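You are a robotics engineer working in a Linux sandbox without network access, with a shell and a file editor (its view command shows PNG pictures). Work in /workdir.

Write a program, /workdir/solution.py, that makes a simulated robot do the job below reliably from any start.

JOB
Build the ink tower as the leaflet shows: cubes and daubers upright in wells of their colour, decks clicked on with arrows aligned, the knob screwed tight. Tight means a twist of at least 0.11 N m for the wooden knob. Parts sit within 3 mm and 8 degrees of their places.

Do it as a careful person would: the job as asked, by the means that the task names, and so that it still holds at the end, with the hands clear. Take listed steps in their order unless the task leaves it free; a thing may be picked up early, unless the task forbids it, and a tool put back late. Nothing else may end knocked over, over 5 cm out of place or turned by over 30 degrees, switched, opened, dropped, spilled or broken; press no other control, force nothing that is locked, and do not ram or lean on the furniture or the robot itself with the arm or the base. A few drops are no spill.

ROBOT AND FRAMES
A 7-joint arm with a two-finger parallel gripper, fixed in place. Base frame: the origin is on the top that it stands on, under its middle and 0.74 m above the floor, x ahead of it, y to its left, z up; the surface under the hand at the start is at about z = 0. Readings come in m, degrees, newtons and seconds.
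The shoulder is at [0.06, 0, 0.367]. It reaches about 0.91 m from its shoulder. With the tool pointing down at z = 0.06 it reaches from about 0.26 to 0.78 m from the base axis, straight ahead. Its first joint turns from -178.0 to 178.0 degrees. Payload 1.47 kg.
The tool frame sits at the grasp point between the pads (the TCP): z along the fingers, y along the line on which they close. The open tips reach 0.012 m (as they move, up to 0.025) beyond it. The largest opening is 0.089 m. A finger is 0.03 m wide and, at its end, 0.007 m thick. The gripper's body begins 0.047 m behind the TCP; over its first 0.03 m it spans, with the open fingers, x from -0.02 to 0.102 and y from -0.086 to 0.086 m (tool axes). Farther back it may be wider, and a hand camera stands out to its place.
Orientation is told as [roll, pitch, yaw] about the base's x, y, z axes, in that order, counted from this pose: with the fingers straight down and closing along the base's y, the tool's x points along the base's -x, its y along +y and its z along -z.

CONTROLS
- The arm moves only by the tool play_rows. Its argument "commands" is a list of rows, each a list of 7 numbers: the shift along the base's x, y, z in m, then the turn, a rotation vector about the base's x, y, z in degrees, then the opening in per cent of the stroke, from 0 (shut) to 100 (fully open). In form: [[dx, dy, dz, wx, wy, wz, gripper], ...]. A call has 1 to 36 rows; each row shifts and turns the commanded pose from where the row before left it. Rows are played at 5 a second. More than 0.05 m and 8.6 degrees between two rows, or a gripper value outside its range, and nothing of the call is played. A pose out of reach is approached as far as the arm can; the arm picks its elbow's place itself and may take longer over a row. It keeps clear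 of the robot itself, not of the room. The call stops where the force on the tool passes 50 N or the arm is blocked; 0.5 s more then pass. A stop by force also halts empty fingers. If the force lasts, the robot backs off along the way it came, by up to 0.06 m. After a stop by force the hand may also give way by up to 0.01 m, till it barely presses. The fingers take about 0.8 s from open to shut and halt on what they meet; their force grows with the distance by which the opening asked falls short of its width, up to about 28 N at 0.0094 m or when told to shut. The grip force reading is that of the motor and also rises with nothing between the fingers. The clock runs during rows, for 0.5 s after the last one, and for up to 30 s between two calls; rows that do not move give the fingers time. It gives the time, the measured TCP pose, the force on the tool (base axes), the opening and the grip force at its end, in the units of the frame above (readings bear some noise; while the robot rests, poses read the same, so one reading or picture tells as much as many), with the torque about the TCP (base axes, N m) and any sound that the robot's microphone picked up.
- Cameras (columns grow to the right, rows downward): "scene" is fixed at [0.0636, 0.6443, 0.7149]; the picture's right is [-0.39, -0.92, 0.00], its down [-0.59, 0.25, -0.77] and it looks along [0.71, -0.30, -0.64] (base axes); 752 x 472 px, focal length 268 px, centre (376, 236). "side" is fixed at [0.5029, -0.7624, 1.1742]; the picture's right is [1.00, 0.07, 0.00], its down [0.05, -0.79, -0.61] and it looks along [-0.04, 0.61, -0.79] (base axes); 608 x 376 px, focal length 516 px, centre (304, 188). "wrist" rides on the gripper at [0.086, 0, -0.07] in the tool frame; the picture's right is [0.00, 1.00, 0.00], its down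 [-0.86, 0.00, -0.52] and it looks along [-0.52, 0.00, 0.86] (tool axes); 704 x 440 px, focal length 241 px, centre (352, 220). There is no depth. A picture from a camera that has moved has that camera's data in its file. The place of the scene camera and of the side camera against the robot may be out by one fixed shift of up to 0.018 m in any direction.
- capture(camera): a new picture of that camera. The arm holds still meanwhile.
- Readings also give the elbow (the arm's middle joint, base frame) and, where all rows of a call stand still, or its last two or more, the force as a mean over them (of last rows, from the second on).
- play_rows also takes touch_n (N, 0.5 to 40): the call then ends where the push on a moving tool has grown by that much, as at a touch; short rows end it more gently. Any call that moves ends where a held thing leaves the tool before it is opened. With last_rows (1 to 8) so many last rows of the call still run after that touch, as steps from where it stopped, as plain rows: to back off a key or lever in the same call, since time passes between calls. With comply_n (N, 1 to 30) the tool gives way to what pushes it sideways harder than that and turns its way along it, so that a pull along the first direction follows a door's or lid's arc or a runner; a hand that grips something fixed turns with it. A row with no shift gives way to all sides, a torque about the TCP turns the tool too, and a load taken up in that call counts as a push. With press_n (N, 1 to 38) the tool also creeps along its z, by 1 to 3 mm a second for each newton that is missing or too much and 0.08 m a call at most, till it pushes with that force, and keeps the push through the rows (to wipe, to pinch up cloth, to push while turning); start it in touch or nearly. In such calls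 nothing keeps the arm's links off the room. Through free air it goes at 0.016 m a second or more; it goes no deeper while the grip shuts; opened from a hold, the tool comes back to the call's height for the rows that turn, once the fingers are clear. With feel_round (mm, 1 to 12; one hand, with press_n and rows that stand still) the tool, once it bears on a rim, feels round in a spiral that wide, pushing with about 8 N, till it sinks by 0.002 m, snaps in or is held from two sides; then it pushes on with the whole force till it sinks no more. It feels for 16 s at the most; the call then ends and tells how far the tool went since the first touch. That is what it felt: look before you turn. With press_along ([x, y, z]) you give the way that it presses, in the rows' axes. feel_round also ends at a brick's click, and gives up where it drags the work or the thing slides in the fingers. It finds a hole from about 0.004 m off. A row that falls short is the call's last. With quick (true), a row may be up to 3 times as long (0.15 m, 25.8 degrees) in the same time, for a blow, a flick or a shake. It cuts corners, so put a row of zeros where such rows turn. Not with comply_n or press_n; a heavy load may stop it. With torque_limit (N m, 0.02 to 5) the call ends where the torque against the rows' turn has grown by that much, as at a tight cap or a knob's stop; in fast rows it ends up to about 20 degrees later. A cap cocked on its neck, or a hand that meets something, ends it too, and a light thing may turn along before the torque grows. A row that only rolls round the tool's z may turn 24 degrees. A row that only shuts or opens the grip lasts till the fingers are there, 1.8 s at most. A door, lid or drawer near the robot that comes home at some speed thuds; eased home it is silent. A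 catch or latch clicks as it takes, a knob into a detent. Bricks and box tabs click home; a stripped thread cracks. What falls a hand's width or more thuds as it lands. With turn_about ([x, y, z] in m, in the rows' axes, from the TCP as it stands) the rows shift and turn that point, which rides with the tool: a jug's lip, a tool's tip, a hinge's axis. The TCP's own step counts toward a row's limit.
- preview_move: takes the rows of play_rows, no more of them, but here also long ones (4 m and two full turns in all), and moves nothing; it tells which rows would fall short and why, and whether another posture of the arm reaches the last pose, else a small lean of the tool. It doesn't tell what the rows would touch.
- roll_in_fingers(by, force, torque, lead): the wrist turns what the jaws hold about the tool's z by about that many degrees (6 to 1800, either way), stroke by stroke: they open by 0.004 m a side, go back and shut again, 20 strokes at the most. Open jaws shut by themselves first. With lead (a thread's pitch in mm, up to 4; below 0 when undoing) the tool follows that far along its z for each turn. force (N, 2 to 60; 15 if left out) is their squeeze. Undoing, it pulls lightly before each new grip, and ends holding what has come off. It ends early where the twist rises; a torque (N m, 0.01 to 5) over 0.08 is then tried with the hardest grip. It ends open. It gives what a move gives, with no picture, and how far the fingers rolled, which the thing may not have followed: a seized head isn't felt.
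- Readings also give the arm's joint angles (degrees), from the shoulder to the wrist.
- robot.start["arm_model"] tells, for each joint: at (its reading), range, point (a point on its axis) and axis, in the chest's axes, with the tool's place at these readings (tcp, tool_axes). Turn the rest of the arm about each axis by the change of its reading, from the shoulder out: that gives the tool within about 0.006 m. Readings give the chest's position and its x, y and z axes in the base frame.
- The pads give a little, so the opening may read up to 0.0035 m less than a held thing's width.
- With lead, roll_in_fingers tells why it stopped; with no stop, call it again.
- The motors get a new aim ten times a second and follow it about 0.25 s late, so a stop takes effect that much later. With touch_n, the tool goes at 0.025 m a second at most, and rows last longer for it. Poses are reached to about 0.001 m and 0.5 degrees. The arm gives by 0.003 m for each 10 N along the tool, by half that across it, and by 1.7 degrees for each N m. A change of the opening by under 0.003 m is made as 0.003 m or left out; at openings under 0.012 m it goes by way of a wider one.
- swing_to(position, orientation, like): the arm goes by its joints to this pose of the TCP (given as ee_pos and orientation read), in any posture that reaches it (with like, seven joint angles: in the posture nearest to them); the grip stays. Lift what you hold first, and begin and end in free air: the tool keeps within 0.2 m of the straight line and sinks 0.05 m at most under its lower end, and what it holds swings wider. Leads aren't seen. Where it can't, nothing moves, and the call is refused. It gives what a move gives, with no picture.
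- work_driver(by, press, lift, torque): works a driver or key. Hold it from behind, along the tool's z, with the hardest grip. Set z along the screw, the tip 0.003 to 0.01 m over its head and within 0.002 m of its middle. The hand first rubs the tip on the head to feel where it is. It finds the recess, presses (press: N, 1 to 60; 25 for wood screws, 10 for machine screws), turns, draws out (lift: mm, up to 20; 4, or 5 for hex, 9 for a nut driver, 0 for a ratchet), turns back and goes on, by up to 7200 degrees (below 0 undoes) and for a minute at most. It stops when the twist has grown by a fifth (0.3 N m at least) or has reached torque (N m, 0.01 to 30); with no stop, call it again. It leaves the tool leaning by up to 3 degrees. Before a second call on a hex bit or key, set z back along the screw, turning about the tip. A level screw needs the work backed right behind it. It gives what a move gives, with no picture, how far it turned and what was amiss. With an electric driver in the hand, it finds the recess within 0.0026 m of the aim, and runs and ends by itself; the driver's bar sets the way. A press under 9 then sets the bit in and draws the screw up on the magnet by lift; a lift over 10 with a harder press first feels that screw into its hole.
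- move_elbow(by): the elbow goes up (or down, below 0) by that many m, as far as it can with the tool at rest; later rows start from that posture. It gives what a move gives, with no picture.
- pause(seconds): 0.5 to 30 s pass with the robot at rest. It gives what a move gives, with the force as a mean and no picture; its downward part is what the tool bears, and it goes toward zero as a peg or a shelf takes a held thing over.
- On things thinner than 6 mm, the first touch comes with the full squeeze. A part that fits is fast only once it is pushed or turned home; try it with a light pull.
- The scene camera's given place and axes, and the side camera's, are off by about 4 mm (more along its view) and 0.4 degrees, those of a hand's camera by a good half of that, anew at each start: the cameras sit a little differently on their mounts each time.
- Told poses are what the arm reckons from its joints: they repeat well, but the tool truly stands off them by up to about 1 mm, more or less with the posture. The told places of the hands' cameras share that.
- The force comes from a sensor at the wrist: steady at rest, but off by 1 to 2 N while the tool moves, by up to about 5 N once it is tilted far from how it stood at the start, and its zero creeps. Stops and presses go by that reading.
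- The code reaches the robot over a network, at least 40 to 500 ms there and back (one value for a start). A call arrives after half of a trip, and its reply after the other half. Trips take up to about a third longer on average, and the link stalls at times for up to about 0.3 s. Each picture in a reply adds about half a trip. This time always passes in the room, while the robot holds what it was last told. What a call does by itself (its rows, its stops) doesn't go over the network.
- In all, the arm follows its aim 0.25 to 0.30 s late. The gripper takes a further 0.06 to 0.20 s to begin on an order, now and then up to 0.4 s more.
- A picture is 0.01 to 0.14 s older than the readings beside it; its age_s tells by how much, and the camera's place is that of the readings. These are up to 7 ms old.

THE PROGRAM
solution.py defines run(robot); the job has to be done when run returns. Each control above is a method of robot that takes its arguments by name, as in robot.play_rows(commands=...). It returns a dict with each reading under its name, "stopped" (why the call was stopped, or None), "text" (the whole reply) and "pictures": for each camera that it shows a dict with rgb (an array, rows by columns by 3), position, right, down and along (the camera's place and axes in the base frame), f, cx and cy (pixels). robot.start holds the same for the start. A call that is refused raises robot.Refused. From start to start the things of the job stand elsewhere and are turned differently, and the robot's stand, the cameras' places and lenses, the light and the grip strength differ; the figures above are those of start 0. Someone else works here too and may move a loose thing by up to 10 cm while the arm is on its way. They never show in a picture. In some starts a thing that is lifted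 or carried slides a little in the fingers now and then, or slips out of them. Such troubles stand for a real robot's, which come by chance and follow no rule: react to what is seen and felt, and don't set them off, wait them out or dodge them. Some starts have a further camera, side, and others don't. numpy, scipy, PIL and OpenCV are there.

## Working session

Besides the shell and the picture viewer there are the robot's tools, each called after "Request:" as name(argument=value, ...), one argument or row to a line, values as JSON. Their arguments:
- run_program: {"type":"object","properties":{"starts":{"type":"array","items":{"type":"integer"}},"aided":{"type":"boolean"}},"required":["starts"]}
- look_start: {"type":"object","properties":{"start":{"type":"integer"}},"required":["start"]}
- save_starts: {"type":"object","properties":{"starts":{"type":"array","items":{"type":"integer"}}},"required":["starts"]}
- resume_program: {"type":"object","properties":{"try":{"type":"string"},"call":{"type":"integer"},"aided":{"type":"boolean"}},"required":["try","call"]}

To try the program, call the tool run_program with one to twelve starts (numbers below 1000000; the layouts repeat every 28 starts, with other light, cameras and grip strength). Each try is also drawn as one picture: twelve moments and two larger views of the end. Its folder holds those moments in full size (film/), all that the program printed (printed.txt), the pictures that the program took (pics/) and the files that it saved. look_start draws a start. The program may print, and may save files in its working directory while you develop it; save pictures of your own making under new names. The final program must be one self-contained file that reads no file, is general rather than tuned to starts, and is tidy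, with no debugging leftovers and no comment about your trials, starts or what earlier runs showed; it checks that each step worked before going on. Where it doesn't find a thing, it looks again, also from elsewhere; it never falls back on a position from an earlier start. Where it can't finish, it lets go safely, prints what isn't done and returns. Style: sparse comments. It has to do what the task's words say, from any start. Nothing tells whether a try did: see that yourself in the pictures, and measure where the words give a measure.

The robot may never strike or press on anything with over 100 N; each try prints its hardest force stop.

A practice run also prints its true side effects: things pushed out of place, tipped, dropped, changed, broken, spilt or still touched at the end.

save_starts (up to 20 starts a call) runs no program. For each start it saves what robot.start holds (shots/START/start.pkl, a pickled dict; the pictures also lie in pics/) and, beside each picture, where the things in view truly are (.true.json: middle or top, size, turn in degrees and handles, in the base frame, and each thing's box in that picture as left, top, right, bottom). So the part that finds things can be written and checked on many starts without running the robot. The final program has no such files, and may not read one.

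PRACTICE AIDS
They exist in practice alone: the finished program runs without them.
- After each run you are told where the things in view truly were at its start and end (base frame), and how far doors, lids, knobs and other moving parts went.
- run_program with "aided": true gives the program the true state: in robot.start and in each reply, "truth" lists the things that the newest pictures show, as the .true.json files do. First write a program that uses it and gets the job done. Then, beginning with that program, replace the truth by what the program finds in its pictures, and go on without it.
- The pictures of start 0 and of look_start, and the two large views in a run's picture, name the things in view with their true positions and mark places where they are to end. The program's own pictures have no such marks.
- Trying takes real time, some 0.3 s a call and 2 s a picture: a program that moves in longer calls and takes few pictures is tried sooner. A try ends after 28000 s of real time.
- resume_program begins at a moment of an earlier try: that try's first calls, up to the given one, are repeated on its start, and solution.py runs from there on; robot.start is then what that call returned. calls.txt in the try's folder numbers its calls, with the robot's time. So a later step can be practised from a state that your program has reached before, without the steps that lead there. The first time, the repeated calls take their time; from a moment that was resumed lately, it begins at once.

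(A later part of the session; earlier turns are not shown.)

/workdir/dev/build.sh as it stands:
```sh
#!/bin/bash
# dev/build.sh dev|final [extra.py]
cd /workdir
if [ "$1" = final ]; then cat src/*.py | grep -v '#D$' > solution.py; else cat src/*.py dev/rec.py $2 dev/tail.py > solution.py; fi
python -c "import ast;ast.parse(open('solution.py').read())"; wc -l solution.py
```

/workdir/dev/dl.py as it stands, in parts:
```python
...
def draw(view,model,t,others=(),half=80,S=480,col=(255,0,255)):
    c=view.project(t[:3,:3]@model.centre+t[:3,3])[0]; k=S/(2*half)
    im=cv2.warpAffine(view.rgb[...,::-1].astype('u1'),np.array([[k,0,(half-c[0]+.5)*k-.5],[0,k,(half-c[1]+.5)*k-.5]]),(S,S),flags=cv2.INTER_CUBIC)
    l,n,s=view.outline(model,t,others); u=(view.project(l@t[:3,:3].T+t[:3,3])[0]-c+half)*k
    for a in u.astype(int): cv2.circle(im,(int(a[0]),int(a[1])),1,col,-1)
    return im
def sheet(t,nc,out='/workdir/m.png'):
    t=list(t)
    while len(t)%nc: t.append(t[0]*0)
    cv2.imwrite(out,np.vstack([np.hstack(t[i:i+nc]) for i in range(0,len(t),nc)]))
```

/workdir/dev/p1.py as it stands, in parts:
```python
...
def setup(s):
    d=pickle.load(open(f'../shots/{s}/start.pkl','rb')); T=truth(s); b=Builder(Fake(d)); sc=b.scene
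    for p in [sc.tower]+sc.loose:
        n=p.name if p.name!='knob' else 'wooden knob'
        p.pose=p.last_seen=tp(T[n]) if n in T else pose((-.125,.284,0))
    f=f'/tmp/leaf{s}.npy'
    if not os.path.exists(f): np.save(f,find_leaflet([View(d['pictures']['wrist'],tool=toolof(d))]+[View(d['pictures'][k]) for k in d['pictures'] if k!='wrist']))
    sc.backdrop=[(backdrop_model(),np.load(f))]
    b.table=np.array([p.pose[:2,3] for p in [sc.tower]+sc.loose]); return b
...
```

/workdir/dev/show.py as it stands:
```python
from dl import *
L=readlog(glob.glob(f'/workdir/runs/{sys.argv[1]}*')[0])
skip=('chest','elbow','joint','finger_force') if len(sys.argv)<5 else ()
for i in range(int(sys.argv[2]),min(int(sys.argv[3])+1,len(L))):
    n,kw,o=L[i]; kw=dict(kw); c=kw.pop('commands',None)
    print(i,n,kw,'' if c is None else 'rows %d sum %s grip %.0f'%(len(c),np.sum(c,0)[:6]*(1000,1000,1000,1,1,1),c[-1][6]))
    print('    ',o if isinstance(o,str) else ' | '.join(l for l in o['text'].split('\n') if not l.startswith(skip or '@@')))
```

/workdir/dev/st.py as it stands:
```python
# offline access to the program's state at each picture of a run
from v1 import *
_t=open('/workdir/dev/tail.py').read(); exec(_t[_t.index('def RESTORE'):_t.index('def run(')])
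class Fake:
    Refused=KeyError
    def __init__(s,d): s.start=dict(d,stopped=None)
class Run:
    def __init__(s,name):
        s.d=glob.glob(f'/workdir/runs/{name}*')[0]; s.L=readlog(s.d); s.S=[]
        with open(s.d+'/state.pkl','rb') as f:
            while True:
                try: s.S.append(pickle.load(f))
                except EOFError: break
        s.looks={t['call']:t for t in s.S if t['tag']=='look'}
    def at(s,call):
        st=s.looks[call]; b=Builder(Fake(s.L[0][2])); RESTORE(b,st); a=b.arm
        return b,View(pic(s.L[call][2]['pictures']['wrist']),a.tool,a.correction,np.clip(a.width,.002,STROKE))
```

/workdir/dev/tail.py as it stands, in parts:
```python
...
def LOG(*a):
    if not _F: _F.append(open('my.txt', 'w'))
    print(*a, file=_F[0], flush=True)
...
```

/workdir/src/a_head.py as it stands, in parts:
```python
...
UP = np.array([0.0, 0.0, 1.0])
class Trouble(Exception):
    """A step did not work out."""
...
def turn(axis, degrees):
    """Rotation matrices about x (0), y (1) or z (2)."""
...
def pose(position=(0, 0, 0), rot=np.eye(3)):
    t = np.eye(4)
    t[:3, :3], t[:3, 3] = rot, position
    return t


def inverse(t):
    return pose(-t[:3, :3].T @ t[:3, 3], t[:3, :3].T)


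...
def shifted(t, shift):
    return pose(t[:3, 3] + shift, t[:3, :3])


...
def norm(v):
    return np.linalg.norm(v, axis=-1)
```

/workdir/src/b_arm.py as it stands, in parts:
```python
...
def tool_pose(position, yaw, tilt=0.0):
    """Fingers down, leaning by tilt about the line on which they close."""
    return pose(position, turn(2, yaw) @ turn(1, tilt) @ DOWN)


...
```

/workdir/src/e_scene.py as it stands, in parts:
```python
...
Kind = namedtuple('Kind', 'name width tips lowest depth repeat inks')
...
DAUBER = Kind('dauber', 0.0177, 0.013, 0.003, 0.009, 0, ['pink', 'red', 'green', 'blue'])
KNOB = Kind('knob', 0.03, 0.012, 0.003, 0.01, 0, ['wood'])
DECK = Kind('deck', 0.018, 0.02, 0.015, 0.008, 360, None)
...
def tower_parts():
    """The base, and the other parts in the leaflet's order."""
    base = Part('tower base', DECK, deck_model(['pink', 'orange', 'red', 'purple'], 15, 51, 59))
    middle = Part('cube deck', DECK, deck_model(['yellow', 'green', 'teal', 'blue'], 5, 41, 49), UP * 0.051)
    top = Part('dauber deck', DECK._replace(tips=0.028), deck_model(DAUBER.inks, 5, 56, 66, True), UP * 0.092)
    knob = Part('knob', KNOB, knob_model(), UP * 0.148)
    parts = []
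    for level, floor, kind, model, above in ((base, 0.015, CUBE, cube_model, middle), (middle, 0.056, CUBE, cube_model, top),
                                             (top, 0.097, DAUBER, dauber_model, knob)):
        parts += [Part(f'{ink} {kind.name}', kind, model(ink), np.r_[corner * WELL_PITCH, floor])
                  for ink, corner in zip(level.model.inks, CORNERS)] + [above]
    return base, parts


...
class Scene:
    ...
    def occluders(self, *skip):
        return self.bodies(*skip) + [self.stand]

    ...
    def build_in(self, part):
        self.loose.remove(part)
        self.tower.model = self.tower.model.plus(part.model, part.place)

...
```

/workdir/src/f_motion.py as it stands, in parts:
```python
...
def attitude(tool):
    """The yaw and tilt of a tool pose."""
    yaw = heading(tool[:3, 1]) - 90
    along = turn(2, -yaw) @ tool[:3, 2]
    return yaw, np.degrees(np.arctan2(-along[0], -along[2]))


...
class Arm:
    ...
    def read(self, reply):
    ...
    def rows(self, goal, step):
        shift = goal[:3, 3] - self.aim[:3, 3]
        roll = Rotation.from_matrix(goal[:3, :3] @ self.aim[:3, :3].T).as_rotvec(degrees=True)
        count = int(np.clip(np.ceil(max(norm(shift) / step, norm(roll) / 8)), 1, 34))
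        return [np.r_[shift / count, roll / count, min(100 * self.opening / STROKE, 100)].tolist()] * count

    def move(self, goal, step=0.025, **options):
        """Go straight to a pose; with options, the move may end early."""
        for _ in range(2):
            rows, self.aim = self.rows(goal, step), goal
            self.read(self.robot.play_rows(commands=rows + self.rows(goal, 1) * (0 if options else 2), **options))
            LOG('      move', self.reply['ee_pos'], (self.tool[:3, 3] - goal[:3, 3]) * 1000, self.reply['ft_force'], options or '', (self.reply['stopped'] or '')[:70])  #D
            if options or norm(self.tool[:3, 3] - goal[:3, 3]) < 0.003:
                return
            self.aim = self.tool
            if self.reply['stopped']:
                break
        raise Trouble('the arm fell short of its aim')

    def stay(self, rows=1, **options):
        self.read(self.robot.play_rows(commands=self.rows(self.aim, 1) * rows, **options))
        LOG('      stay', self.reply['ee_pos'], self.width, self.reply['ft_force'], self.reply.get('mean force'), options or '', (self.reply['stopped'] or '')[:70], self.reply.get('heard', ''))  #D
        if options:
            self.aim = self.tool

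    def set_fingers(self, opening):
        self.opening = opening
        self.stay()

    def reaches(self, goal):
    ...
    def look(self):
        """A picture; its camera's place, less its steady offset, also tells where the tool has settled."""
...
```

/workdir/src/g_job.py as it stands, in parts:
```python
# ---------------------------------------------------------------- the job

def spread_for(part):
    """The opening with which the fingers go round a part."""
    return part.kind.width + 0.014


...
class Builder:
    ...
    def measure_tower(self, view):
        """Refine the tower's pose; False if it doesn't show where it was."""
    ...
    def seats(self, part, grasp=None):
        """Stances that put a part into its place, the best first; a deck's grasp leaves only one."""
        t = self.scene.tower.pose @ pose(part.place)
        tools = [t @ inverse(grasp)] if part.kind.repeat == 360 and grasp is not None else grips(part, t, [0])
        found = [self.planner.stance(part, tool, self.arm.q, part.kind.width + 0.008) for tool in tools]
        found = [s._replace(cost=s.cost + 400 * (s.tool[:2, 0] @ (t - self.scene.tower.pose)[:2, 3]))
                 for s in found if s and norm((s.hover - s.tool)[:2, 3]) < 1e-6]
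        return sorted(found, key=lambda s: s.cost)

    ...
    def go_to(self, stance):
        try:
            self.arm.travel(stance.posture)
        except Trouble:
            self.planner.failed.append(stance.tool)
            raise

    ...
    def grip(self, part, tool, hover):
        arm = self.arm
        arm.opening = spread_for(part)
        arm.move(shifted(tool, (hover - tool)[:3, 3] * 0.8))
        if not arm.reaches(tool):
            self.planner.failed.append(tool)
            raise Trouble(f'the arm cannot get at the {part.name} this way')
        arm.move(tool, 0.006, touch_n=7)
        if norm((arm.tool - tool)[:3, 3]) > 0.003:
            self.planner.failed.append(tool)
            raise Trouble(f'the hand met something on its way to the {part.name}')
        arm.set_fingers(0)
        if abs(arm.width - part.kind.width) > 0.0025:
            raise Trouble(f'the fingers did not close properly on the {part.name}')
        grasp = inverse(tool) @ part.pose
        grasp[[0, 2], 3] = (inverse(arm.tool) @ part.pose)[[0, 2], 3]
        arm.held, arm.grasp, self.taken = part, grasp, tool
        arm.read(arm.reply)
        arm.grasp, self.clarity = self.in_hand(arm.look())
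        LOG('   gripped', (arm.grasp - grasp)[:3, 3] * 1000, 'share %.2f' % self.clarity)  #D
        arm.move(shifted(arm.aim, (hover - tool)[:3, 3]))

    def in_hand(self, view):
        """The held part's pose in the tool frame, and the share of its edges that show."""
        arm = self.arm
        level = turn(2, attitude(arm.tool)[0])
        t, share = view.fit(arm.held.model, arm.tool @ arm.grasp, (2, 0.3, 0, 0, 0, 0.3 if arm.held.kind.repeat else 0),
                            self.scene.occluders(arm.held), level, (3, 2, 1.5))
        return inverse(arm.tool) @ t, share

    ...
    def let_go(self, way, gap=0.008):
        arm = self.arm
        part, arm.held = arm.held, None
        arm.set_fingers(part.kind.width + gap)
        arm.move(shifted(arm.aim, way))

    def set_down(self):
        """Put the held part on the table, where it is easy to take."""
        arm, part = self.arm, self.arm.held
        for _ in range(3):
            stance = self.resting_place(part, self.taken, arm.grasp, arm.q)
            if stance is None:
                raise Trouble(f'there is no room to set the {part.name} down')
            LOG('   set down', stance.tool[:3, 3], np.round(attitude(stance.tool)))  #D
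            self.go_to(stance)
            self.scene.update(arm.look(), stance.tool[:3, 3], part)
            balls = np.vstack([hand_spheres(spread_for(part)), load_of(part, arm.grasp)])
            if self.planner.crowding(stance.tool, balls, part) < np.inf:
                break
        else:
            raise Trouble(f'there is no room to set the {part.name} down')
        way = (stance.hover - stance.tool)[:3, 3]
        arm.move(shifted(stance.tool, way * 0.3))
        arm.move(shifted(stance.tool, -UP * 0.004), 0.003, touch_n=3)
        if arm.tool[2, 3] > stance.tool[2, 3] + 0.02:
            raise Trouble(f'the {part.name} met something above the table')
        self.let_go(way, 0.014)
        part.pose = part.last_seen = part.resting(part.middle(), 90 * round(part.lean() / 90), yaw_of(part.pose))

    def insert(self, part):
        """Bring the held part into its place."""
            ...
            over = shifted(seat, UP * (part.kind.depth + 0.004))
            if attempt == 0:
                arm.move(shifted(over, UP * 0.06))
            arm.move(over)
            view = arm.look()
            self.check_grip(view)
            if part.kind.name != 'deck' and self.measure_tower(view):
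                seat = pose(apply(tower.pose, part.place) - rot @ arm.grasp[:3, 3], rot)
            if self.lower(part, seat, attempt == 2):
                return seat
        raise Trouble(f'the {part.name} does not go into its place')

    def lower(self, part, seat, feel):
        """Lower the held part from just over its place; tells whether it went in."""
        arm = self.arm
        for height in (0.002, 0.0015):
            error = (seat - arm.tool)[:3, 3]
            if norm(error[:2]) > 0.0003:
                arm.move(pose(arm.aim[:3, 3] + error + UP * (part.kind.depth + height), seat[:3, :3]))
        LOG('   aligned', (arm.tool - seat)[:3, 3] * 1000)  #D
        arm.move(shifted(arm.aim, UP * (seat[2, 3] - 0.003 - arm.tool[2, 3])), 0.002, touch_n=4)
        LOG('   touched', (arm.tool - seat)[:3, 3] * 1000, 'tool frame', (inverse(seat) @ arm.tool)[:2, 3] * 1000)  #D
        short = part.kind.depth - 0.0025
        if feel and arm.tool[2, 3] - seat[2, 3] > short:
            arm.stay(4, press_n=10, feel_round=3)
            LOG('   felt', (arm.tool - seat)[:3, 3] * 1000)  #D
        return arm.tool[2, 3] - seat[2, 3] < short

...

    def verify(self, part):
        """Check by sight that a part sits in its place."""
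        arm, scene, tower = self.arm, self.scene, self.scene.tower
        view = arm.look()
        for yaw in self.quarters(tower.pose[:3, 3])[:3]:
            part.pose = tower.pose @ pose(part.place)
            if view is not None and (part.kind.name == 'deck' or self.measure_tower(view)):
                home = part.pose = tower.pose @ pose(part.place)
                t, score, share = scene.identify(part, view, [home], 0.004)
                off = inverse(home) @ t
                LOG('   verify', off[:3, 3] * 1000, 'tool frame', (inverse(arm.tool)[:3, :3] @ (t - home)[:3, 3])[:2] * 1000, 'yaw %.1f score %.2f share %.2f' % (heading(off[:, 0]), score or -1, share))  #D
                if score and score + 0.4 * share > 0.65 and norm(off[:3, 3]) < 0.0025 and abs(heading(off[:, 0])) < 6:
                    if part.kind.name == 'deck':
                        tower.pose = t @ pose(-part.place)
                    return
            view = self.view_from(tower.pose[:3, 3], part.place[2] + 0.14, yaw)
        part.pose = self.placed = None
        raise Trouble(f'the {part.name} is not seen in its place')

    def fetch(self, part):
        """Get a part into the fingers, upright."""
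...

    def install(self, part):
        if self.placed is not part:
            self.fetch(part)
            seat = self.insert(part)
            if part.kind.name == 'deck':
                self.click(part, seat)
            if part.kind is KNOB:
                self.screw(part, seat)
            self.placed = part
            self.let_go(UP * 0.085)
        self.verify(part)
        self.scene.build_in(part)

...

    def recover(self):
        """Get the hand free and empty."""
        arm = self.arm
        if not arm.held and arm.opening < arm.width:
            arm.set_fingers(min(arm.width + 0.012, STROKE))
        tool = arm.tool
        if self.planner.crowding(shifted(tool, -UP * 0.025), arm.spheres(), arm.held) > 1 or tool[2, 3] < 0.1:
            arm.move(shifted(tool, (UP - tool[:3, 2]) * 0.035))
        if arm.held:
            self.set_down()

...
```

```bash
cd /workdir; grep -v '^      ' runs/012_start3/my.txt | cut -c1-200
```

```text
T -- (0, 0) {'press_n': 8} touch [0.2  0.45 6.2 ] part [0.17 0.27 6.2 ] [0.0, 0.2, 82.2] None stopped in row 5: the force on the tool changed by as much a 
T press [0.4  0.65 1.6 ] part [0.28 0.48 1.6 ] [0.1, 0.2, 82.2] [-3.31, 1.44, 6.18]  
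T relax [0.3  0.65 1.7 ] part [0.27 0.47 1.7 ] [0.0, 0.2, 82.2] [-1.32, 0.84, 1.21]  
T up [ 0.2   0.25 16.2 ] part [ 0.08  0.08 16.2 ] [0.1, 0.2, 82.2] None  
T -- (0, -1) {'press_n': 8} touch [ 0.1  -2.15  8.7 ] part [-0.02 -2.32  8.7 ] [0.1, 0.2, 82.7] None stopped in row 4: the force on the tool changed by as much a 
T press [ 0.4  -2.35  8.7 ] part [ 0.2  -2.42  8.7 ] [0.2, 0.1, 82.7] [-3.03, 1.05, 7.29]  
T relax [-0.7  -1.75  8.2 ] part [-0.82 -1.92  8.2 ] [0.1, 0.2, 82.7] [-0.1, 0.54, 0.42]  
T up [ 0.3  -1.95 22.7 ] part [ 0.27 -2.13 22.7 ] [0.0, 0.2, 82.7] None  
T -- (0, -1) {'press_n': 8, 'comply_n': 1} touch [ 0.6  -0.95  6.6 ] part [ 0.73 -0.68  6.61] [-0.1, -0.3, 82.7] None stopped in row 5: the force on the tool changed by as much a 
T press [-0.7   0.05  3.7 ] part [-0.67  0.33  3.71] [0.0, -0.3, 82.7] [-0.9, 0.87, 3.99]  
T relax [-0.7  -0.15  3.  ] part [-0.57  0.12  3.01] [-0.1, -0.3, 82.7] [2.31, -0.13, -0.15]  
T up [-1.4  -0.55 16.1 ] part [-1.73 -0.13 16.11] [0.4, -0.4, 82.7] None  
T -- (1, 0) {'press_n': 8} touch [0.4  0.15 1.8 ] part [0.12 0.19 1.81] [0.3, 0.0, 82.6] None stopped in row 7: the force on the tool changed by as much a 
T press [0.4  0.15 1.6 ] part [0.11 0.1  1.6 ] [0.3, 0.1, 82.7] [-3.35, 1.5, 6.4]  
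T relax [0.2  0.15 2.3 ] part [-0.17  0.2   2.31] [0.4, 0.0, 82.6] [-1.14, 0.77, 1.32]  
T up [-0.3   0.15 16.  ] part [-0.69  0.11 16.01] [0.4, 0.1, 82.6] None  
T -- (1, 0) {'press_n': 8, 'comply_n': 1} touch [ 0.9  -0.05  5.8 ] part [0.34 0.02 5.81] [0.6, 0.0, 82.7] None stopped in row 5: the force on the tool changed by as much a 
T press [-0.4   0.55  3.3 ] part [-0.51  0.47  3.3 ] [0.1, 0.1, 82.7] [-1.09, 0.76, 3.69]  
T relax [-0.6   0.05  2.5 ] part [-0.7   0.07  2.5 ] [0.1, 0.0, 82.7] [2.71, 0.46, -0.11]  
T up [-2.1   0.95 16.  ] part [-2.55  1.11 16.01] [0.5, -0.1, 82.7] None  
T -- (0, 1) {'press_n': 8} touch [-0.8   1.05  6.6 ] part [-1.25  1.21  6.61] [0.5, -0.1, 82.7] None stopped in row 4: the force on the tool changed by as much a 
T press [-0.2   0.65  2.  ] part [-0.4   0.58  2.  ] [0.2, 0.1, 82.7] [-0.31, -1.2, 3.69]  
T relax [-0.3   0.65  2.2 ] part [-0.49  0.68  2.2 ] [0.2, 0.0, 82.8] [0.76, -0.85, 1.99]  
T up [-1.5   1.35 15.3 ] part [-2.14  1.53 15.31] [0.7, -0.1, 82.3] None  
T -- (-1, 0) {'press_n': 8} touch [-0.5   0.45  5.8 ] part [-0.59  0.47  5.8 ] [0.1, 0.0, 82.3] None stopped in row 5: the force on the tool changed by as much a 
T press [-0.4   0.55  1.6 ] part [-0.6   0.49  1.6 ] [0.2, 0.1, 82.3] [0.64, -0.45, 4.09]  
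T relax [-0.6   0.65  1.7 ] part [-0.71  0.57  1.7 ] [0.1, 0.1, 82.3] [2.68, -1.33, 0.4]  
T up [-2.    1.05 15.5 ] part [-2.37  1.1  15.51] [0.4, 0.0, 82.3] None  
T -- (0, -1.8) {'press_n': 8, 'comply_n': 1} touch [-0.7  -1.25  6.5 ] part [-0.72 -0.68  6.51] [0.1, -0.6, 82.4] None stopped in row 5: the force on the tool changed by as much a 
T press [ 0.1  -0.25  1.5 ] part [-0.06 -0.04  1.51] [0.2, -0.2, 82.3] [-1.42, 3.19, 5.67]  
T relax [-0.7   0.05  2.1 ] part [-0.74  0.44  2.11] [0.1, -0.4, 82.4] [0.16, 0.85, 2.37]  
T up [-1.5   0.15 16.2 ] part [-1.63  0.64 16.21] [0.2, -0.5, 82.4] None  
   seat cost 4
   in hand [-0.06 -0.03 -0.  ] share 0.82 0.0179
   tower [-0.11 -0.21 -0.1 ] z -0.60 yaw -0.29 share 0.89
   in hand [-0.09 -0.02 -0.  ] share 0.85 0.0179
   aligned [ 0.31 -0.34  9.8 ]
   touched [0.01 0.26 5.7 ] tool frame [-0.26  0.02]
   in hand [-0.1  -0.02 -0.  ] share 0.86 0.0179
   aligned [ 0.31 -0.04  9.9 ]
   touched [0.01 0.36 6.6 ] tool frame [-0.36  0.03]
   in hand [-0.03 -0.02 -0.  ] share 0.86 0.0179
   aligned [ 0.61 -0.04  9.5 ]
   touched [0.31 0.06 6.1 ] tool frame [-0.1 -0.3]
   felt [-0.49  2.06  2.6 ]
   pressed [0.01 1.56 0.4 ] ['heard: snap']
   verify [-0.52 -0.25  0.  ] tool frame [-0.52  0.25] yaw -0.2 score 0.97 share 0.93
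   pick pink dauber cost 11 [60. -0.] [ 0.  0. 90.] 
   seen [ 0.9   0.36 -0.  ]
   gripped [-0.9   0.13  0.  ] share 0.45
   tower [-0.1  -0.56  0.91] z 0.31 yaw 0.02 share 0.90
   tower [-0.02  0.26 -0.13] z 0.18 yaw 0.00 share 0.85
T -- (0, 0) {'press_n': 8} touch [0.18 0.16 7.72] part [0.08 0.05 7.72] [0.2, 0.1, 112.0] None stopped in row 5: the force on the tool changed by as much a 
T press [ 0.48  0.06 -0.08] part [ 0.29 -0.01 -0.08] [0.3, 0.0, 111.9] [-2.79, 1.2, 5.92]  
T relax [0.48 0.36 0.52] part [0.38 0.25 0.52] [0.2, 0.1, 112.0] [-1.46, 0.86, 2.16]  
T up [ 0.38  0.56 14.82] part [ 0.28  0.45 14.82] [0.2, 0.1, 112.0] None  
T -- (0, -1) {'press_n': 8} touch [-0.22 -1.84  9.02] part [-0.22 -1.69  9.02] [-0.1, -0.2, 112.4] None stopped in row 4: the force on the tool changed by as much a 
T press [ 0.28 -1.74  8.92] part [ 0.31 -1.65  8.92] [-0.1, -0.1, 112.4] [-2.57, 0.27, 7.57]  
T relax [-0.72 -1.24  8.82] part [-0.65 -1.07  8.82] [-0.2, -0.2, 112.5] [-0.51, 0.07, 2.03]  
T up [-0.22 -1.44 22.72] part [-0.15 -1.27 22.72] [-0.2, -0.2, 112.5] None  
T -- (0, 1) {'press_n': 8} touch [0.38 0.96 7.62] part [0.37 0.81 7.62] [0.1, 0.2, 111.9] None stopped in row 4: the force on the tool changed by as much a 
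T press [ 0.88  1.16 -0.28] part [ 0.78  1.05 -0.28] [0.2, 0.1, 111.9] [-2.95, 0.79, 6.37]  
T relax [0.48 0.66 0.72] part [0.47 0.51 0.72] [0.1, 0.2, 111.9] [-1.35, 0.48, 2.0]  
T up [-0.22  0.96 14.42] part [-0.23  0.81 14.42] [0.1, 0.2, 111.9] None  
T -- (1, 0) {'press_n': 8} touch [1.08 0.26 8.42] part [1.15 0.44 8.42] [-0.2, -0.2, 112.4] None stopped in row 4: the force on the tool changed by as much a 
T press [ 0.68  0.36 -0.28] part [ 0.6   0.55 -0.28] [0.0, -0.3, 112.4] [-2.64, 1.1, 2.99]  
T relax [ 0.48  0.36 -0.18] part [ 0.55  0.54 -0.18] [-0.2, -0.2, 112.4] [-1.87, 0.78, 1.64]  
T up [ 1.48  0.06 14.32] part [ 1.55  0.24 14.32] [-0.2, -0.2, 112.4] None  
T -- (-1, 0) {'press_n': 8} touch [-0.42 -0.04  0.72] part [-0.46 -0.13  0.72] [0.1, 0.1, 112.4] None stopped in row 8: the force on the tool changed by as much a 
T press [-0.02  0.16 -0.18] part [-0.13  0.04 -0.18] [0.2, 0.1, 112.4] [-2.17, 2.94, 7.81]  
T relax [-0.72 -0.14 -0.08] part [-0.7  -0.21 -0.08] [0.0, 0.1, 112.5] [0.85, 2.6, 1.16]  
T up [-0.42 -0.14 14.02] part [-0.44 -0.29 14.02] [0.1, 0.2, 112.4] None  
T -- (0, -1.6) {'press_n': 8} touch [ 0.08 -1.44  8.92] part [ 0.07 -1.59  8.92] [0.1, 0.2, 111.9] None stopped in row 4: the force on the tool changed by as much a 
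T press [ 0.88 -1.84  9.02] part [ 0.93 -1.96  9.02] [0.0, 0.2, 111.9] [-2.27, 1.82, 7.62]  
T relax [-0.02 -1.54  8.92] part [-0.03 -1.69  8.92] [0.1, 0.2, 111.9] [-0.43, 0.13, 2.05]  
T up [ 0.18 -1.44 22.92] part [ 0.17 -1.59 22.92] [0.1, 0.2, 111.9] None  
T -- (0, -1.6) {'press_n': 8, 'comply_n': 1} touch [ 0.08 -2.04  9.02] part [ 0.06 -1.83  9.02] [-0.1, -0.3, 112.4] None stopped in row 4: the force on the tool changed by as much a 
T press [ 0.08 -2.14  8.92] part [ 0.26 -2.06  8.92] [-0.3, 0.0, 112.4] [-1.36, 0.42, 7.08]  
T relax [-1.02 -1.64  9.02] part [-0.93 -1.53  9.02] [-0.2, -0.1, 112.4] [0.53, -0.29, 3.49]  
T up [-1.62 -1.24 22.22] part [-1.64 -1.03 22.22] [-0.1, -0.3, 112.4] None  
T -- (1.6, 0) {'press_n': 8, 'comply_n': 1} touch [0.58 0.36 7.72] part [0.48 0.25 7.72] [0.2, 0.1, 111.9] None stopped in row 4: the force on the tool changed by as much a 
T press [ 0.88  0.36 -0.38] part [ 0.53  0.51 -0.37] [0.4, -0.4, 112.0] [-2.37, 1.25, 5.67]  
T relax [-0.22  0.86  0.12] part [-0.7   0.96  0.13] [0.6, -0.4, 111.9] [-0.53, -0.03, 2.02]  
T up [-0.32  0.86 13.92] part [-0.8   0.96 13.93] [0.6, -0.4, 111.9] None  
T -- (2.3, 0) {'press_n': 8, 'comply_n': 1} touch [ 2.38 -0.44  8.82] part [ 2.45 -0.63  8.81] [0.0, 0.3, 112.4] None stopped in row 3: the force on the tool changed by as much a 
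T press [ 2.68 -0.74  8.72] part [ 2.99 -0.98  8.71] [-0.3, 0.5, 112.5] [-1.4, 1.05, 7.01]  
T relax [ 0.98 -0.64  8.82] part [ 1.09 -0.74  8.82] [-0.1, 0.2, 112.4] [0.48, 0.39, 3.24]  
T up [ 0.68 -0.44 22.02] part [ 0.66 -0.59 22.02] [0.1, 0.2, 112.4] None  
END real 534 cpu 7 calls 122
```

```bash
cd /workdir
python - <<'E'
p='src/f_motion.py'; s=open(p).read()
old=s[s.index("    def move(self, goal"):s.index("    def set_fingers(")]
new='''    def play(self, rows, **options):
        self.read(self.robot.play_rows(commands=rows, **options))
        LOG('      play', self.tool[:3, 3] * 1000, (self.tool - self.aim)[:3, 3] * 1000, self.width, self.reply['ft_force'], options or '', (self.reply['stopped'] or '')[:70], self.reply.get('heard', ''))  #D

    def move(self, goal, step=0.025):
        """Go straight to a pose and settle there."""
        for _ in range(2):
            rows, self.aim = self.rows(goal, step), goal
            self.play(rows + self.rows(goal, 1) * 2)
            if norm((self.tool - goal)[:3, 3]) < 0.003:
                return
            self.aim = self.tool
            if self.reply['stopped']:
                break
        raise Trouble('the arm fell short of its aim')

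    def feel(self, shift, step, force):
        """Shift the tool till it meets this force; tells whether it did."""
        start, goal = self.aim, shifted(self.aim, shift)
        rows, self.aim = self.rows(goal, step), goal
        self.play(rows, touch_n=force)
        if self.reply['stopped']:
            self.aim = shifted(start, shift * ((self.tool - start)[:3, 3] @ shift) / (shift @ shift))
        return bool(self.reply['stopped'])

    def press(self, force, count=5, roll=0.0, **options):
        """Push along the fingers for some rows, then ease off; tells what was heard."""
        self.aim = self.aim @ pose(rot=turn(2, roll))
        row = np.r_[0, 0, 0, self.aim[:3, 2] * roll / count, 0].tolist()
        self.play([row] * count, press_n=force, **options)
        heard = self.reply.get('heard', '')
        self.play([[0] * 7] * 3, press_n=1.5)
        self.aim = self.aim @ pose((0, 0, (inverse(self.aim) @ self.tool)[2, 3]))
        return heard

'''
s=s.replace(old,new)
s=s.replace('''        self.opening = opening
        self.stay()
''','''        self.opening = opening
        self.play(self.rows(self.aim, 1))
''')
open(p,'w').write(s)

p='src/g_job.py'; s=open(p).read()
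s=s.replace("        arm.move(tool, 0.006, touch_n=7)\n","        arm.feel((tool - arm.aim)[:3, 3], 0.006, 7)\n")
s=s.replace("        arm.move(shifted(stance.tool, -UP * 0.004), 0.003, touch_n=3)\n","        arm.feel(-way * 0.3 - UP * 0.004, 0.003, 3)\n")
old=s[s.index("    def lower("):s.index("    def verify(")]
new='''    def lower(self, part, seat, grope):
        """Lower the held part from just over its place; tells whether it went in."""
        arm = self.arm
        for height in (0.002, 0.0015):
            error = (seat - arm.tool)[:3, 3]
            if norm(error[:2]) > 0.0003:
                arm.move(pose(arm.aim[:3, 3] + error + UP * (part.kind.depth + height), seat[:3, :3]))
        LOG('   aligned', (arm.tool - seat)[:3, 3] * 1000)  #D
        arm.feel(UP * (seat[2, 3] - 0.003 - arm.tool[2, 3]), 0.002, 4)
        LOG('   touched', (arm.tool - seat)[:3, 3] * 1000, 'tool frame', (inverse(seat) @ arm.tool)[:2, 3] * 1000)  #D
        if part.kind is KNOB:
            arm.press(5, 6, roll=120)
            return self.is_fast()
        if arm.tool[2, 3] - seat[2, 3] > 0.001:
            arm.press(8)
            LOG('   pushed', (arm.tool - seat)[:3, 3] * 1000)  #D
        if grope and arm.tool[2, 3] - seat[2, 3] > part.kind.depth - 0.001:
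            arm.press(10, feel_round=3)
            LOG('   felt', (arm.tool - seat)[:3, 3] * 1000)  #D
        if part.kind.name == 'deck':
            return arm.tool[2, 3] - seat[2, 3] < 0.004 and ('snap' in arm.press(25, 8) or 'snap' in arm.press(36, 8) or self.is_fast())
        return arm.tool[2, 3] - seat[2, 3] < 0.002

    def is_fast(self):
        """Whether the held part withstands a light pull."""
        fast = self.arm.feel(UP * 0.005, 0.001, 4)
        LOG('   fast', fast)  #D
        return fast

    def screw(self, knob):
        """Run the started knob down its thread and tighten it."""
        arm = self.arm
        stance = min(self.seats(knob), key=lambda s: s.cost + abs(s.posture[6] + 60), default=None)
        if stance is None:
            raise Trouble('there is no way to get at the knob')
        self.go_to(stance)
        planned = self.scene.tower.pose
        if not self.measure_tower(arm.look()):
            raise Trouble('the tower cannot be measured')
        tool = shifted(self.scene.tower.pose @ inverse(planned) @ stance.tool, UP * 0.002)
        arm.opening = spread_for(knob)
        arm.move(shifted(tool, UP * 0.03))
        if arm.feel(-UP * 0.026, 0.005, 5):
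            raise Trouble('the hand met something on its way to the knob')
        for _ in range(4):
            arm.read(arm.robot.roll_in_fingers(by=1080, force=15, torque=0.05, lead=1.25))
            arm.aim, snug = arm.tool, arm.reply['stopped']
            LOG('   rolled', arm.reply['fingers rolled'], snug, (arm.tool - tool)[:3, 3] * 1000, arm.reply['orientation'], arm.q)  #D
            arm.move(tool_pose(tool[:3, 3], attitude(arm.tool)[0]))
            if snug:
                break
        unloaded, twist_felt = arm.reply['wrist_torque'][2], 0.0
        arm.set_fingers(0)
        for _ in range(20):
            if twist_felt >= TIGHT or abs(arm.width - knob.kind.width) > 0.003:
                break
            arm.move(arm.aim @ pose(rot=turn(2, 3)))
            twist_felt = arm.reply['wrist_torque'][2] - unloaded
            LOG('   twist %.2f' % twist_felt)  #D
        arm.set_fingers(spread_for(knob))
        arm.move(shifted(arm.aim, UP * 0.085))
        if twist_felt < TIGHT:
            raise Trouble('the knob is not tight yet')

'''
s=s.replace(old,new)
s=s.replace('''            if self.lower(part, seat, attempt == 2):
                return seat
''','''            if self.lower(part, seat, attempt == 2):
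                return
''')
old=s[s.index("    def install("):s.index("    def recover(")]
new='''    def install(self, part):
        if self.placed is not part:
            self.fetch(part)
            self.insert(part)
            self.placed = part
            self.let_go(UP * 0.085)
        if part.kind is KNOB:
            self.screw(part)
        self.verify(part)
        self.scene.build_in(part)

'''
s=s.replace(old,new)
s=s.replace("# ---------------------------------------------------------------- the job\n","# ---------------------------------------------------------------- the job\n\nTIGHT = 0.22  # N m, twice the least that counts as tight\n\n")
s=s.replace('''        found = [s._replace(cost=s.cost + 400 * (s.tool[:2, 0] @ (t - self.scene.tower.pose)[:2, 3]))
''','''        found = [s._replace(cost=s.cost + 400 * (s.tool[:2, 0] @ (t - self.scene.tower.pose)[:2, 3])
                            + (part.kind is KNOB) * max(s.posture[6] - 30, 0))
''')
open(p,'w').write(s)
p='src/e_scene.py'; s=open(p).read()
s=s.replace("UP * 0.148)","UP * 0.149)").replace("KNOB = Kind('knob', 0.03, 0.012, 0.003, 0.01,","KNOB = Kind('knob', 0.03, 0.012, 0.003, 0.009,")
open(p,'w').write(s)
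E
grep -n "stay(" src/*.py; dev/build.sh dev; cd dev; sed -i "s/View(d\['pictures'\]\['wrist'\],tool=toolof(d))\]+\[View(d\['pictures'\]\[k\]) for k in d\['pictures'\] if k!='wrist'\]/View(d['pictures']['wrist'],toolof(d))]/" p1.py; ls /tmp/leaf* | wc -l; export OMP_NUM_THREADS=1 OPENBLAS_NUM_THREADS=1; (python p1.py $(seq 0 27) > /tmp/p1.txt 2>&1 &)
```

```text
1608 solution.py
28
```

Request:
run_program(
  starts=[0,1],
)

```text
start 0: the program ran to its end; ended at 379 s after 231 calls; force stops 0; side effects: tower plum is still touched; picture: runs/013_start0/film.png
truly, at the start (base frame, m): tower base middle [0.36, -0.048, 0.03], turned -72.0 degrees; sealed pink cube middle [0.088, 0.313, 0.011], turned 74.0 degrees; sealed orange cube middle [0.612, -0.158, 0.011], turned -114.0 degrees; sealed red cube middle [0.372, 0.385, 0.011], turned 56.0 degrees; sealed purple cube middle [0.445, 0.164, 0.011], turned 68.0 degrees; sealed yellow cube middle [0.207, 0.031, 0.011], turned -1.0 degrees; sealed green cube middle [0.503, -0.151, 0.011], turned 56.0 degrees; sealed teal cube middle [0.195, 0.163, 0.011], turned -96.0 degrees; sealed blue cube middle [0.417, 0.092, 0.011], turned 105.0 degrees; pink dauber middle [0.526, -0.218, 0.02], turned -71.0 degrees; red dauber middle [0.239, 0.318, 0.02], turned 12.0 degrees; green dauber middle [0.714, -0.107, 0.02], turned -36.0 degrees; blue dauber middle [0.265, 0.358, 0.02], turned -9.0 degrees; cube deck middle [0.333, 0.214, 0.025], turned -139.0 degrees; dauber deck middle [0.509, 0.042, 0.033], turned 50.0 degrees; wooden knob middle [0.794, 0.005, 0.015], turned 100.0 degrees
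truly, at the end (base frame, m): tower base middle [0.36, -0.048, 0.03], turned -72.0 degrees; sealed pink cube middle [0.324, -0.029, 0.026], turned 18.0 degrees; sealed orange cube middle [0.342, -0.085, 0.026], turned -72.0 degrees; sealed red cube middle [0.396, -0.066, 0.026], turned 108.0 degrees; sealed purple cube middle [0.378, -0.012, 0.036], turned 18.0 degrees; sealed yellow cube middle [0.207, 0.031, 0.011], turned -1.0 degrees; sealed green cube middle [0.503, -0.151, 0.011], turned 56.0 degrees; sealed teal cube middle [0.195, 0.163, 0.011], turned -96.0 degrees; sealed blue cube middle [0.417, 0.092, 0.011], turned 105.0 degrees; pink dauber middle [0.526, -0.218, 0.02], turned -71.0 degrees; red dauber middle [0.239, 0.318, 0.02], turned 12.0 degrees; green dauber middle [0.714, -0.107, 0.02], turned -36.0 degrees; blue dauber middle [0.265, 0.358, 0.02], turned -9.0 degrees; cube deck middle [0.333, 0.214, 0.025], turned -139.0 degrees; dauber deck middle [0.509, 0.042, 0.033], turned 50.0 degrees; wooden knob middle [0.794, 0.005, 0.015], turned 100.0 degrees
Trouble: the purple cube has slid in the fingers
Trouble: the purple cube has slid in the fingers
Trouble: the purple cube has slid in the fingers
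Trouble: the purple cube has slid in the fingers
Trouble: the purple cube has slid in the fingers
Trouble: the purple cube has slid in the fingers
Trouble: the purple cube has slid in the fingers
Trouble: the purple cube has slid in the fingers
Not done: purple cube, cube deck, yellow cube, green cube, teal cube, blue cube, dauber deck, pink dauber, red dauber, green dauber, blue dauber, knob

start 1: the program ran to its end; ended at 199 s after 131 calls; force stops 0; side effects: tower poppy is still touched; picture: runs/013_start1/film.png
truly, at the start (base frame, m): tower base middle [0.207, -0.361, 0.03], turned -112.0 degrees; sealed pink cube middle [0.208, -0.128, 0.011], turned -122.0 degrees; sealed orange cube middle [0.511, -0.619, 0.011], turned 5.0 degrees; sealed red cube middle [0.302, -0.055, 0.011], turned 91.0 degrees; sealed purple cube middle [0.485, -0.068, 0.011], turned 176.0 degrees; sealed yellow cube middle [0.312, 0.005, 0.011], turned -173.0 degrees; sealed green cube middle [0.424, -0.542, 0.011], turned 18.0 degrees; sealed teal cube middle [0.387, -0.02, 0.011], turned 105.0 degrees; sealed blue cube middle [0.389, -0.406, 0.011], turned 1.0 degrees; pink dauber middle [0.312, -0.497, 0.02], turned 145.0 degrees; red dauber middle [0.445, -0.011, 0.02], turned -38.0 degrees; green dauber middle [0.061, -0.354, 0.02], turned 117.0 degrees; blue dauber middle [0.216, 0.095, 0.02], turned 53.0 degrees; cube deck middle [0.404, -0.214, 0.025], turned 85.0 degrees; dauber deck middle [0.203, -0.59, 0.033], turned -127.0 degrees; wooden knob middle [0.171, -0.727, 0.015], turned -129.0 degrees
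truly, at the end (base frame, m): tower base middle [0.207, -0.361, 0.03], turned -112.0 degrees; sealed pink cube middle [0.191, -0.322, 0.026], turned -112.0 degrees; sealed orange cube middle [0.169, -0.376, 0.026], turned -22.0 degrees; sealed red cube middle [0.559, -0.051, 0.22], turned 21.0 degrees; sealed purple cube middle [0.485, -0.068, 0.011], turned 176.0 degrees; sealed yellow cube middle [0.312, 0.005, 0.011], turned -173.0 degrees; sealed green cube middle [0.424, -0.542, 0.011], turned 18.0 degrees; sealed teal cube middle [0.387, -0.02, 0.011], turned 105.0 degrees; sealed blue cube middle [0.389, -0.406, 0.011], turned 1.0 degrees; pink dauber middle [0.312, -0.497, 0.02], turned 145.0 degrees; red dauber middle [0.445, -0.011, 0.02], turned -38.0 degrees; green dauber middle [0.061, -0.354, 0.02], turned 117.0 degrees; blue dauber middle [0.216, 0.095, 0.02], turned 53.0 degrees; cube deck middle [0.404, -0.214, 0.025], turned 85.0 degrees; dauber deck middle [0.203, -0.59, 0.033], turned -127.0 degrees; wooden knob middle [0.171, -0.727, 0.015], turned -129.0 degrees
Trouble: the fingers did not close properly on the red cube
Trouble: there is no clear way
Trouble: there is no clear way
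Trouble: there is no clear way
Trouble: there is no clear way
Trouble: there is no clear way
Trouble: there is no clear way
Trouble: there is no clear way
Not done: red cube, purple cube, cube deck, yellow cube, green cube, teal cube, blue cube, dauber deck, pink dauber, red dauber, green dauber, blue dauber, knob
```

```bash
cd /workdir; grep -A32 '== purple' runs/013_start0/my.txt | grep -v 'play' | cut -c1-140; grep -B12 -A8 'TROUBLE' runs/013_start1/my.txt | head -40 | cut -c1-160; head -12 runs/013_start1/my.txt | grep -v 'swing\|play'; grep -v 'swing\|play' runs/013_start0/my.txt | head -8;  cat /tmp/p1.txt
```

```text
== purple cube call 78 time 148.8
   pick purple cube cost 6 [67. -0.] [ 0.  0. 90.] 
      swing [447.03 164.41 123.05] [67. -0.] [ 23.  14.   0. 139.  -0.  27. 136.] dq 1 151.1 
   seen [-1.85 -0.2   0.  ]
   gripped [-0.62  0.01 -0.  ] share 0.89
   seat cost 86
      swing [379.63 -11.47 137.97] [18.  0.] [ -2.  -4.  -0. 160.  -0.  25. 160.] dq 5 164.6 
   in hand [ 1.92 -0.06 -0.  ] share 0.69 0.032
!! TROUBLE the purple cube has slid in the fingers call 89
   set down [ 0.58 -0.08  0.03] [30. -0.]
      swing [579.3  -80.42 123.3 ] [30. -0.] [ -9.  28.   0. 116.  -0.  36. 141.] dq 1 167.4 
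   pick purple cube cost 1 [30. -0.] [ 0.  0. 90.] 
      swing [580.39 -79.54 123.05] [30.  0.] [ -9.  28.  -0. 115.   0.  36. 141.] dq 0 177.1 
   seen [-0.57 -0.5   0.  ]
   gripped [-0.01 -0.01  0.  ] share 0.94
   seat cost 88
      swing [379.63 -11.47 137.97] [18.  0.] [ -2.  -4.  -0. 160.  -0.  25. 160.] dq 2 190.4 
   in hand [-0.03  0.01  0.  ] share 0.89 0.032
   tower [-0.45 -0.18 -0.08] z -0.17 yaw -0.03 share 0.68
      play [ 168.4 -376.7   47.9] [ 0.07 -0.36 -0.1 ] 0.04 [0.1, -0.1, 0.0]   
      play [ 168.5 -376.9  132.7] [ 0.17 -0.56 -0.3 ] 0.04 [0.0, 0.0, -0.1]   
   tower [ 0.14 -0.24  0.19] z -0.01 yaw 0.02 share 0.69
   verify [0.22 0.29 0.  ] tool frame [0.29 0.22] yaw -0.5 score 0.81 share 0.79
== red cube call 71 time 146.9
   pick red cube cost 16 [-179.    0.] [ 0.  0. 90.] 
      swing [301.3  -55.32 123.05] [-179.    0.] [-13. -14.   0. 174.   0.  20. -14.] dq 0 150.1 
      play [300.9 -55.4 122.6] [-0.4  -0.08 -0.45] 0.0707 [0.2, -0.2, 0.1]   
   seen [ 0.28 -0.21  0.  ]
      play [301.4 -55.7 105.3] [-0.18 -0.16  0.25] 0.0459 [0.0, -0.2, 0.0]   
      play [302.3 -55.7  32.6] [ 0.72 -0.16 -0.45] 0.0459 [0.0, 0.0, 0.1] {'touch_n': 7}  
      play [302.1 -55.7  32.6] [ 0.52 -0.16 -0.45] 0.0 [-0.1, -0.1, 0.1]   
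!! TROUBLE the fingers did not close properly on the red cube call 78
      play [302.1 -55.9 102.6] [ 0.06 -0.14  0.  ] 0.0 [-0.1, -0.2, 0.0]   
   pick red cube cost 5 [-179.    0.] [ 0.  0. 90.] 
      swing [301.58 -55.54 123.05] [-179.    0.] [-13. -14.  -0. 174.  -0.  20. -14.] dq 1 162.1 
      play [302.  -55.8 123. ] [ 0.42 -0.26 -0.05] 0.0707 [-0.2, -0.2, 0.3]   
      confirm red cube score -0.00 share 0.00 [-10.24   8.95]
      found red cube 0.95 [ 0.21 -0.04 -0.  ] lean 0
   seen [-90.03  13.29  -0.  ]
   pick red cube cost 91 [-188.   -0.] [ 57.8  -16.11  60.  ] 
--
      swing [286.48 -62.71 143.55] [-187.    0.] [  33.    8.  -53.  147. -167.  -29.  156.] dq 2 178.8 
      REFUSED [  34.    8.  -55.  147. -166.  -29.  154.] [-68.  13.  -0. 137.   0.  30. 134.]
      REFUSED [  34.    8.  -55.  147. -166.  -29.  154.] [-68.  13.  -0. 137.   0.  30. 134.]
      REFUSED [  34.    8.  -55.  147. -166.  -29.  154.] [-68.   5.  -0. 136.   0.  39. 134.]
      REFUSED [  34.    8.  -55.  147. -166.  -29.  154.] [ -76.   -5.   58.  145. -173.  -38.  163.]
      REFUSED [  34.    8.  -55.  147. -166.  -29.  154.] [-69.  -0.   1. 133.   0.  47. 134.]
      swing [320.25 -71.91 243.1 ] [-187.   -0.] [  92.    8. -112.  135. -171.  -48.  160.] dq 9 182.1 
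      REFUSED [  82.   12. -105.  135. -165.  -49.  154.] [-68.  13.  -0. 137.   0.  30. 134.]
      REFUSED [  82.   12. -105.  135. -165.  -49.  154.] [-68.  13.  -0. 137.   0.  30. 134.]
      REFUSED [  82.   12. -105.  135. -165.  -49.  154.] [-68.   5.  -0. 136.   0.  39. 134.]
      swing [320.33 -72.09 293.14] [-187.   -0.] [ 103.   12. -126.  130. -168.  -58.  158.] dq 18 184.1 
      REFUSED [  85.   22. -116.  132. -157.  -60.  144.] [-68.  13.  -0. 137.   0.  30. 134.]
!! TROUBLE there is no clear way call 102
   set down [ 0.38 -0.1   0.03] [30. -0.]
      REFUSED [  85.   22. -116.  132. -157.  -60.  144.] [-17.   1.  -0. 157.   0.  22. 133.]
      REFUSED [  85.   22. -116.  132. -157.  -60.  144.] [-17.  -9.  -0. 156.  -0.  33. 133.]
      swing [320.67 -72.34 343.05] [-187.    0.] [ 105.   16. -131.  125. -167.  -66.  154.] dq 10 186.5 
      swing [544.62 -50.58 237.95] [-249.   15.] [ 39.  11. -63. 141. -81. -23. 141.] dq 4 189.8 
survey [ 0.5  -0.35] 0.0 ['orange cube']
calibrated [-0.41  1.92  4.27] [ 206.67 -360.63] [0.68 0.87 0.95 0.84]
      found orange cube 0.79 [ 0.51 -0.62 -0.  ] lean 0
survey [0.56 0.17] 44.0 []
calibrated [-0.31  0.77 -1.76] [360.54 -47.92] [0.68 0.75 0.98 0.88]
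      confirm blue dauber score -1.00 share 0.00 [-3.26  2.37]
== pink cube call 17 time 50.9
   pick pink cube cost 19 [-102.    0.] [ 0.  0. 90.] 
   seen [-7.19  3.64  0.  ]
   gripped [-0.34 -0.01  0.  ] share 0.52
   seat cost 86
0 9s leaf 0.55 0.17 46 knob v2 68@-15 v2 5 s11
1 11s leaf 0.49 -0.35 4 orange cube 110@35 v2 12 s84 | blue dauber NOROUTE 126 s53 | knob 43@15 5 s9
2 8s leaf 0.51 -0.34 0 pink cube 147@45 v2 v2 15 v2 s99
3 6s leaf 0.61 0.11 46 
4 7s leaf 0.47 -0.19 0 orange cube 12 s301F | yellow cube 155 s90 | green cube 10 s241F | teal cube 155 s144
5 7s leaf 0.45 -0.30 0 
6 10s leaf 0.51 -0.25 0 red dauber v2 94@-35 10 v2 s22 | knob 43@15 4 s9
7 7s leaf 0.51 -0.18 0 teal cube 99@-35 9 s86
8 9s leaf 0.61 0.03 44 green cube 86@-25 v2 9 s91 | blue cube 48@-15 v2 4 s86
9 19s leaf 0.48 -0.26 -10 orange cube 100@35 v2 v2 8 s99 | green cube 67@25 v2 6 s100 | blue cube 40@15 4 s82
10 13s leaf 0.48 0.22 48 pink cube v2 37 s204F | red cube v2 248@52 v2 23 s87 | purple cube v2 11 v3 s248F | yellow cube v2 19 v2 s186F | pink dauber 16 s154
11 14s leaf 0.61 -0.11 -44 pink cube 31 s226F | purple cube 11 s259F | yellow cube 43@15 4 s148 | blue cube 110 s182 | blue dauber 48@-15 6 s77
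12 11s leaf 0.37 0.42 90 purple cube 126@-15 v2 4 s89 | teal cube NO there is no way to take the teal cube | pink dauber 50@15 4 s15
13 16s leaf 0.51 0.26 0 red cube 40@-15 4 s81 | purple cube v2 230@45 v2 15 s92 | green cube v2 61@-15 4 s90 | green dauber v2 107@-25 8 v2 s22
14 9s leaf 0.52 -0.26 0 teal cube 88@-15 4 s92
15 11s leaf 0.50 0.42 0 red cube 70@25 8 s83 | purple cube NO there is no way to take the purple cube | yellow cube 39@15 5 s91
16 12s leaf 0.52 -0.20 0 red dauber v2 50@-25 8 v2 s17
17 11s leaf 0.53 -0.31 0 green dauber 44@15 5 s22
18 11s leaf 0.41 -0.31 0 blue cube 53@15 5 s102 | pink dauber 43@15 4 v2 s13
19 16s leaf 0.46 -0.27 -2 dauber deck 69@-25 v2 21 s18 | red dauber v2 77@-25 12 v2 s21
20 18s leaf 0.61 -0.08 -42 red cube 66@25 v2 10 s106 | yellow cube 47@-15 5 s91 | red dauber 47@15 5 s16 | green dauber v2 86@-35 11 s15
21 7s leaf 0.46 -0.32 0 red dauber NO there is no way to take the red dauber
22 11s leaf 0.54 -0.18 -46 red cube 38@15 6 s104 | teal cube 40@15 6 s103 | blue cube 72@-25 9 s105
23 10s leaf 0.41 -0.26 0 teal cube v2 80@-15 4 v2 s86
24 10s leaf 0.52 -0.15 0 red cube 59@-15 4 s90 | purple cube v2 80@-25 8 s91
25 12s leaf 0.61 0.10 44 purple cube 56@-15 4 s91 | dauber deck 114@-35 v2 19 s10
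26 11s leaf 0.47 -0.32 0 teal cube 135@-35 10 s93 | blue cube 65@25 8 s89
27 14s leaf 0.44 -0.30 0 blue cube 39@15 5 s85 | pink dauber 40@15 6 s22 | red dauber v2 192@52 v2 v2 17 s27
```

```bash
cd /workdir/dev; grep 'in hand\|gripped\|TROUBLE' ../runs/013_start0/my.txt | sed -n '10,22p'; python show.py 013_start1 91 93 | cut -c1-600; cat > h1.py <<'E'
from st import *
r=Run(sys.argv[1]); ims=[]
for c in [c for c,s in r.looks.items() if s['held'] and c>=int(sys.argv[2])][:int(sys.argv[3])]:
    b,v=r.at(c); a=b.arm
    g,sh=b.in_hand(v); print(c,a.held.name,(g-a.grasp)[:3,3]*1000,'%.2f'%sh)
    ims.append(draw(v,a.held.model,a.tool@a.grasp,b.scene.occluders(a.held),half=int(sys.argv[4]) if len(sys.argv)>4 else 55,S=400))
sheet(ims,4)
E
python h1.py 013_start0 80 8
```

```text
   gripped [-0.62  0.01 -0.  ] share 0.89
   in hand [ 1.92 -0.06 -0.  ] share 0.69 0.032
!! TROUBLE the purple cube has slid in the fingers call 89
   gripped [-0.01 -0.01  0.  ] share 0.94
   in hand [-0.03  0.01  0.  ] share 0.89 0.032
   in hand [-0.01  0.    0.  ] share 0.64 0.032
!! TROUBLE the purple cube has slid in the fingers call 109
   gripped [-0.71 -0.01 -0.  ] share 0.93
   in hand [-0.04  0.02 -0.  ] share 0.90 0.032
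   in hand [-0.03 -0.   -0.  ] share 0.62 0.032
!! TROUBLE the purple cube has slid in the fingers call 130
   gripped [-0.14  0.   -0.  ] share 0.94
   in hand [-0.03  0.01 -0.  ] share 0.88 0.032
91 swing_to {'position': [0.2864781412642685, -0.0627108565519717, 0.14355143692902028], 'orientation': [-1.2722218725854067e-14, 0.03227259402173994, 172.50028215111914], 'like': [32.930671234074254, 8.024784031599694, -53.06762580915302, 146.6505491817975, -166.7334663327913, -29.129935602478895, 156.0]} 
     time: 178.8 | ee_pos: [0.2865, -0.0629, 0.1431] | orientation: [0.0, 0.0, 172.8] | ft_force: [-0.3, 0.1, 0.0] | wrist_torque: [-0.02, -0.03, 0.01] | width: 0.0318
92 swing_to {'position': [0.43035496402562656, -0.2766899324340925, 0.16624255802890106], 'orientation': [-23.28142464074689, 17.971037227915858, 72.02041197589007], 'like': [-16.654053424812574, 10.522368372121338, -27.51102475958502, 141.9448907880078, -82.79524888229192, 0.5327414609879018, 144.375]} 
     REFUSED it found no way there; nothing moved
93 swing_to {'position': [0.43035496402562656, -0.2766899324340925, 0.16624255802890106], 'orientation': [-23.28142464074689, 17.971037227915858, 72.02041197589007], 'like': [-16.654053424812574, 10.522368372121338, -27.51102475958502, 141.9448907880078, -82.79524888229192, 0.5327414609879018, 144.375]} 
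     REFUSED it found no way there; nothing moved
86 purple cube [-0.62  0.01 -0.  ] 0.89
89 purple cube [ 1.92 -0.06 -0.  ] 0.69
91 purple cube [ 1.94 -0.05  0.  ] 0.69
103 purple cube [-0.01 -0.01  0.  ] 0.94
106 purple cube [-0.03  0.01  0.  ] 0.89
109 purple cube [-0.01  0.    0.  ] 0.64
112 purple cube [ 0.01  0.01 -0.  ] 0.98
124 purple cube [-0.71 -0.01 -0.  ] 0.93
```

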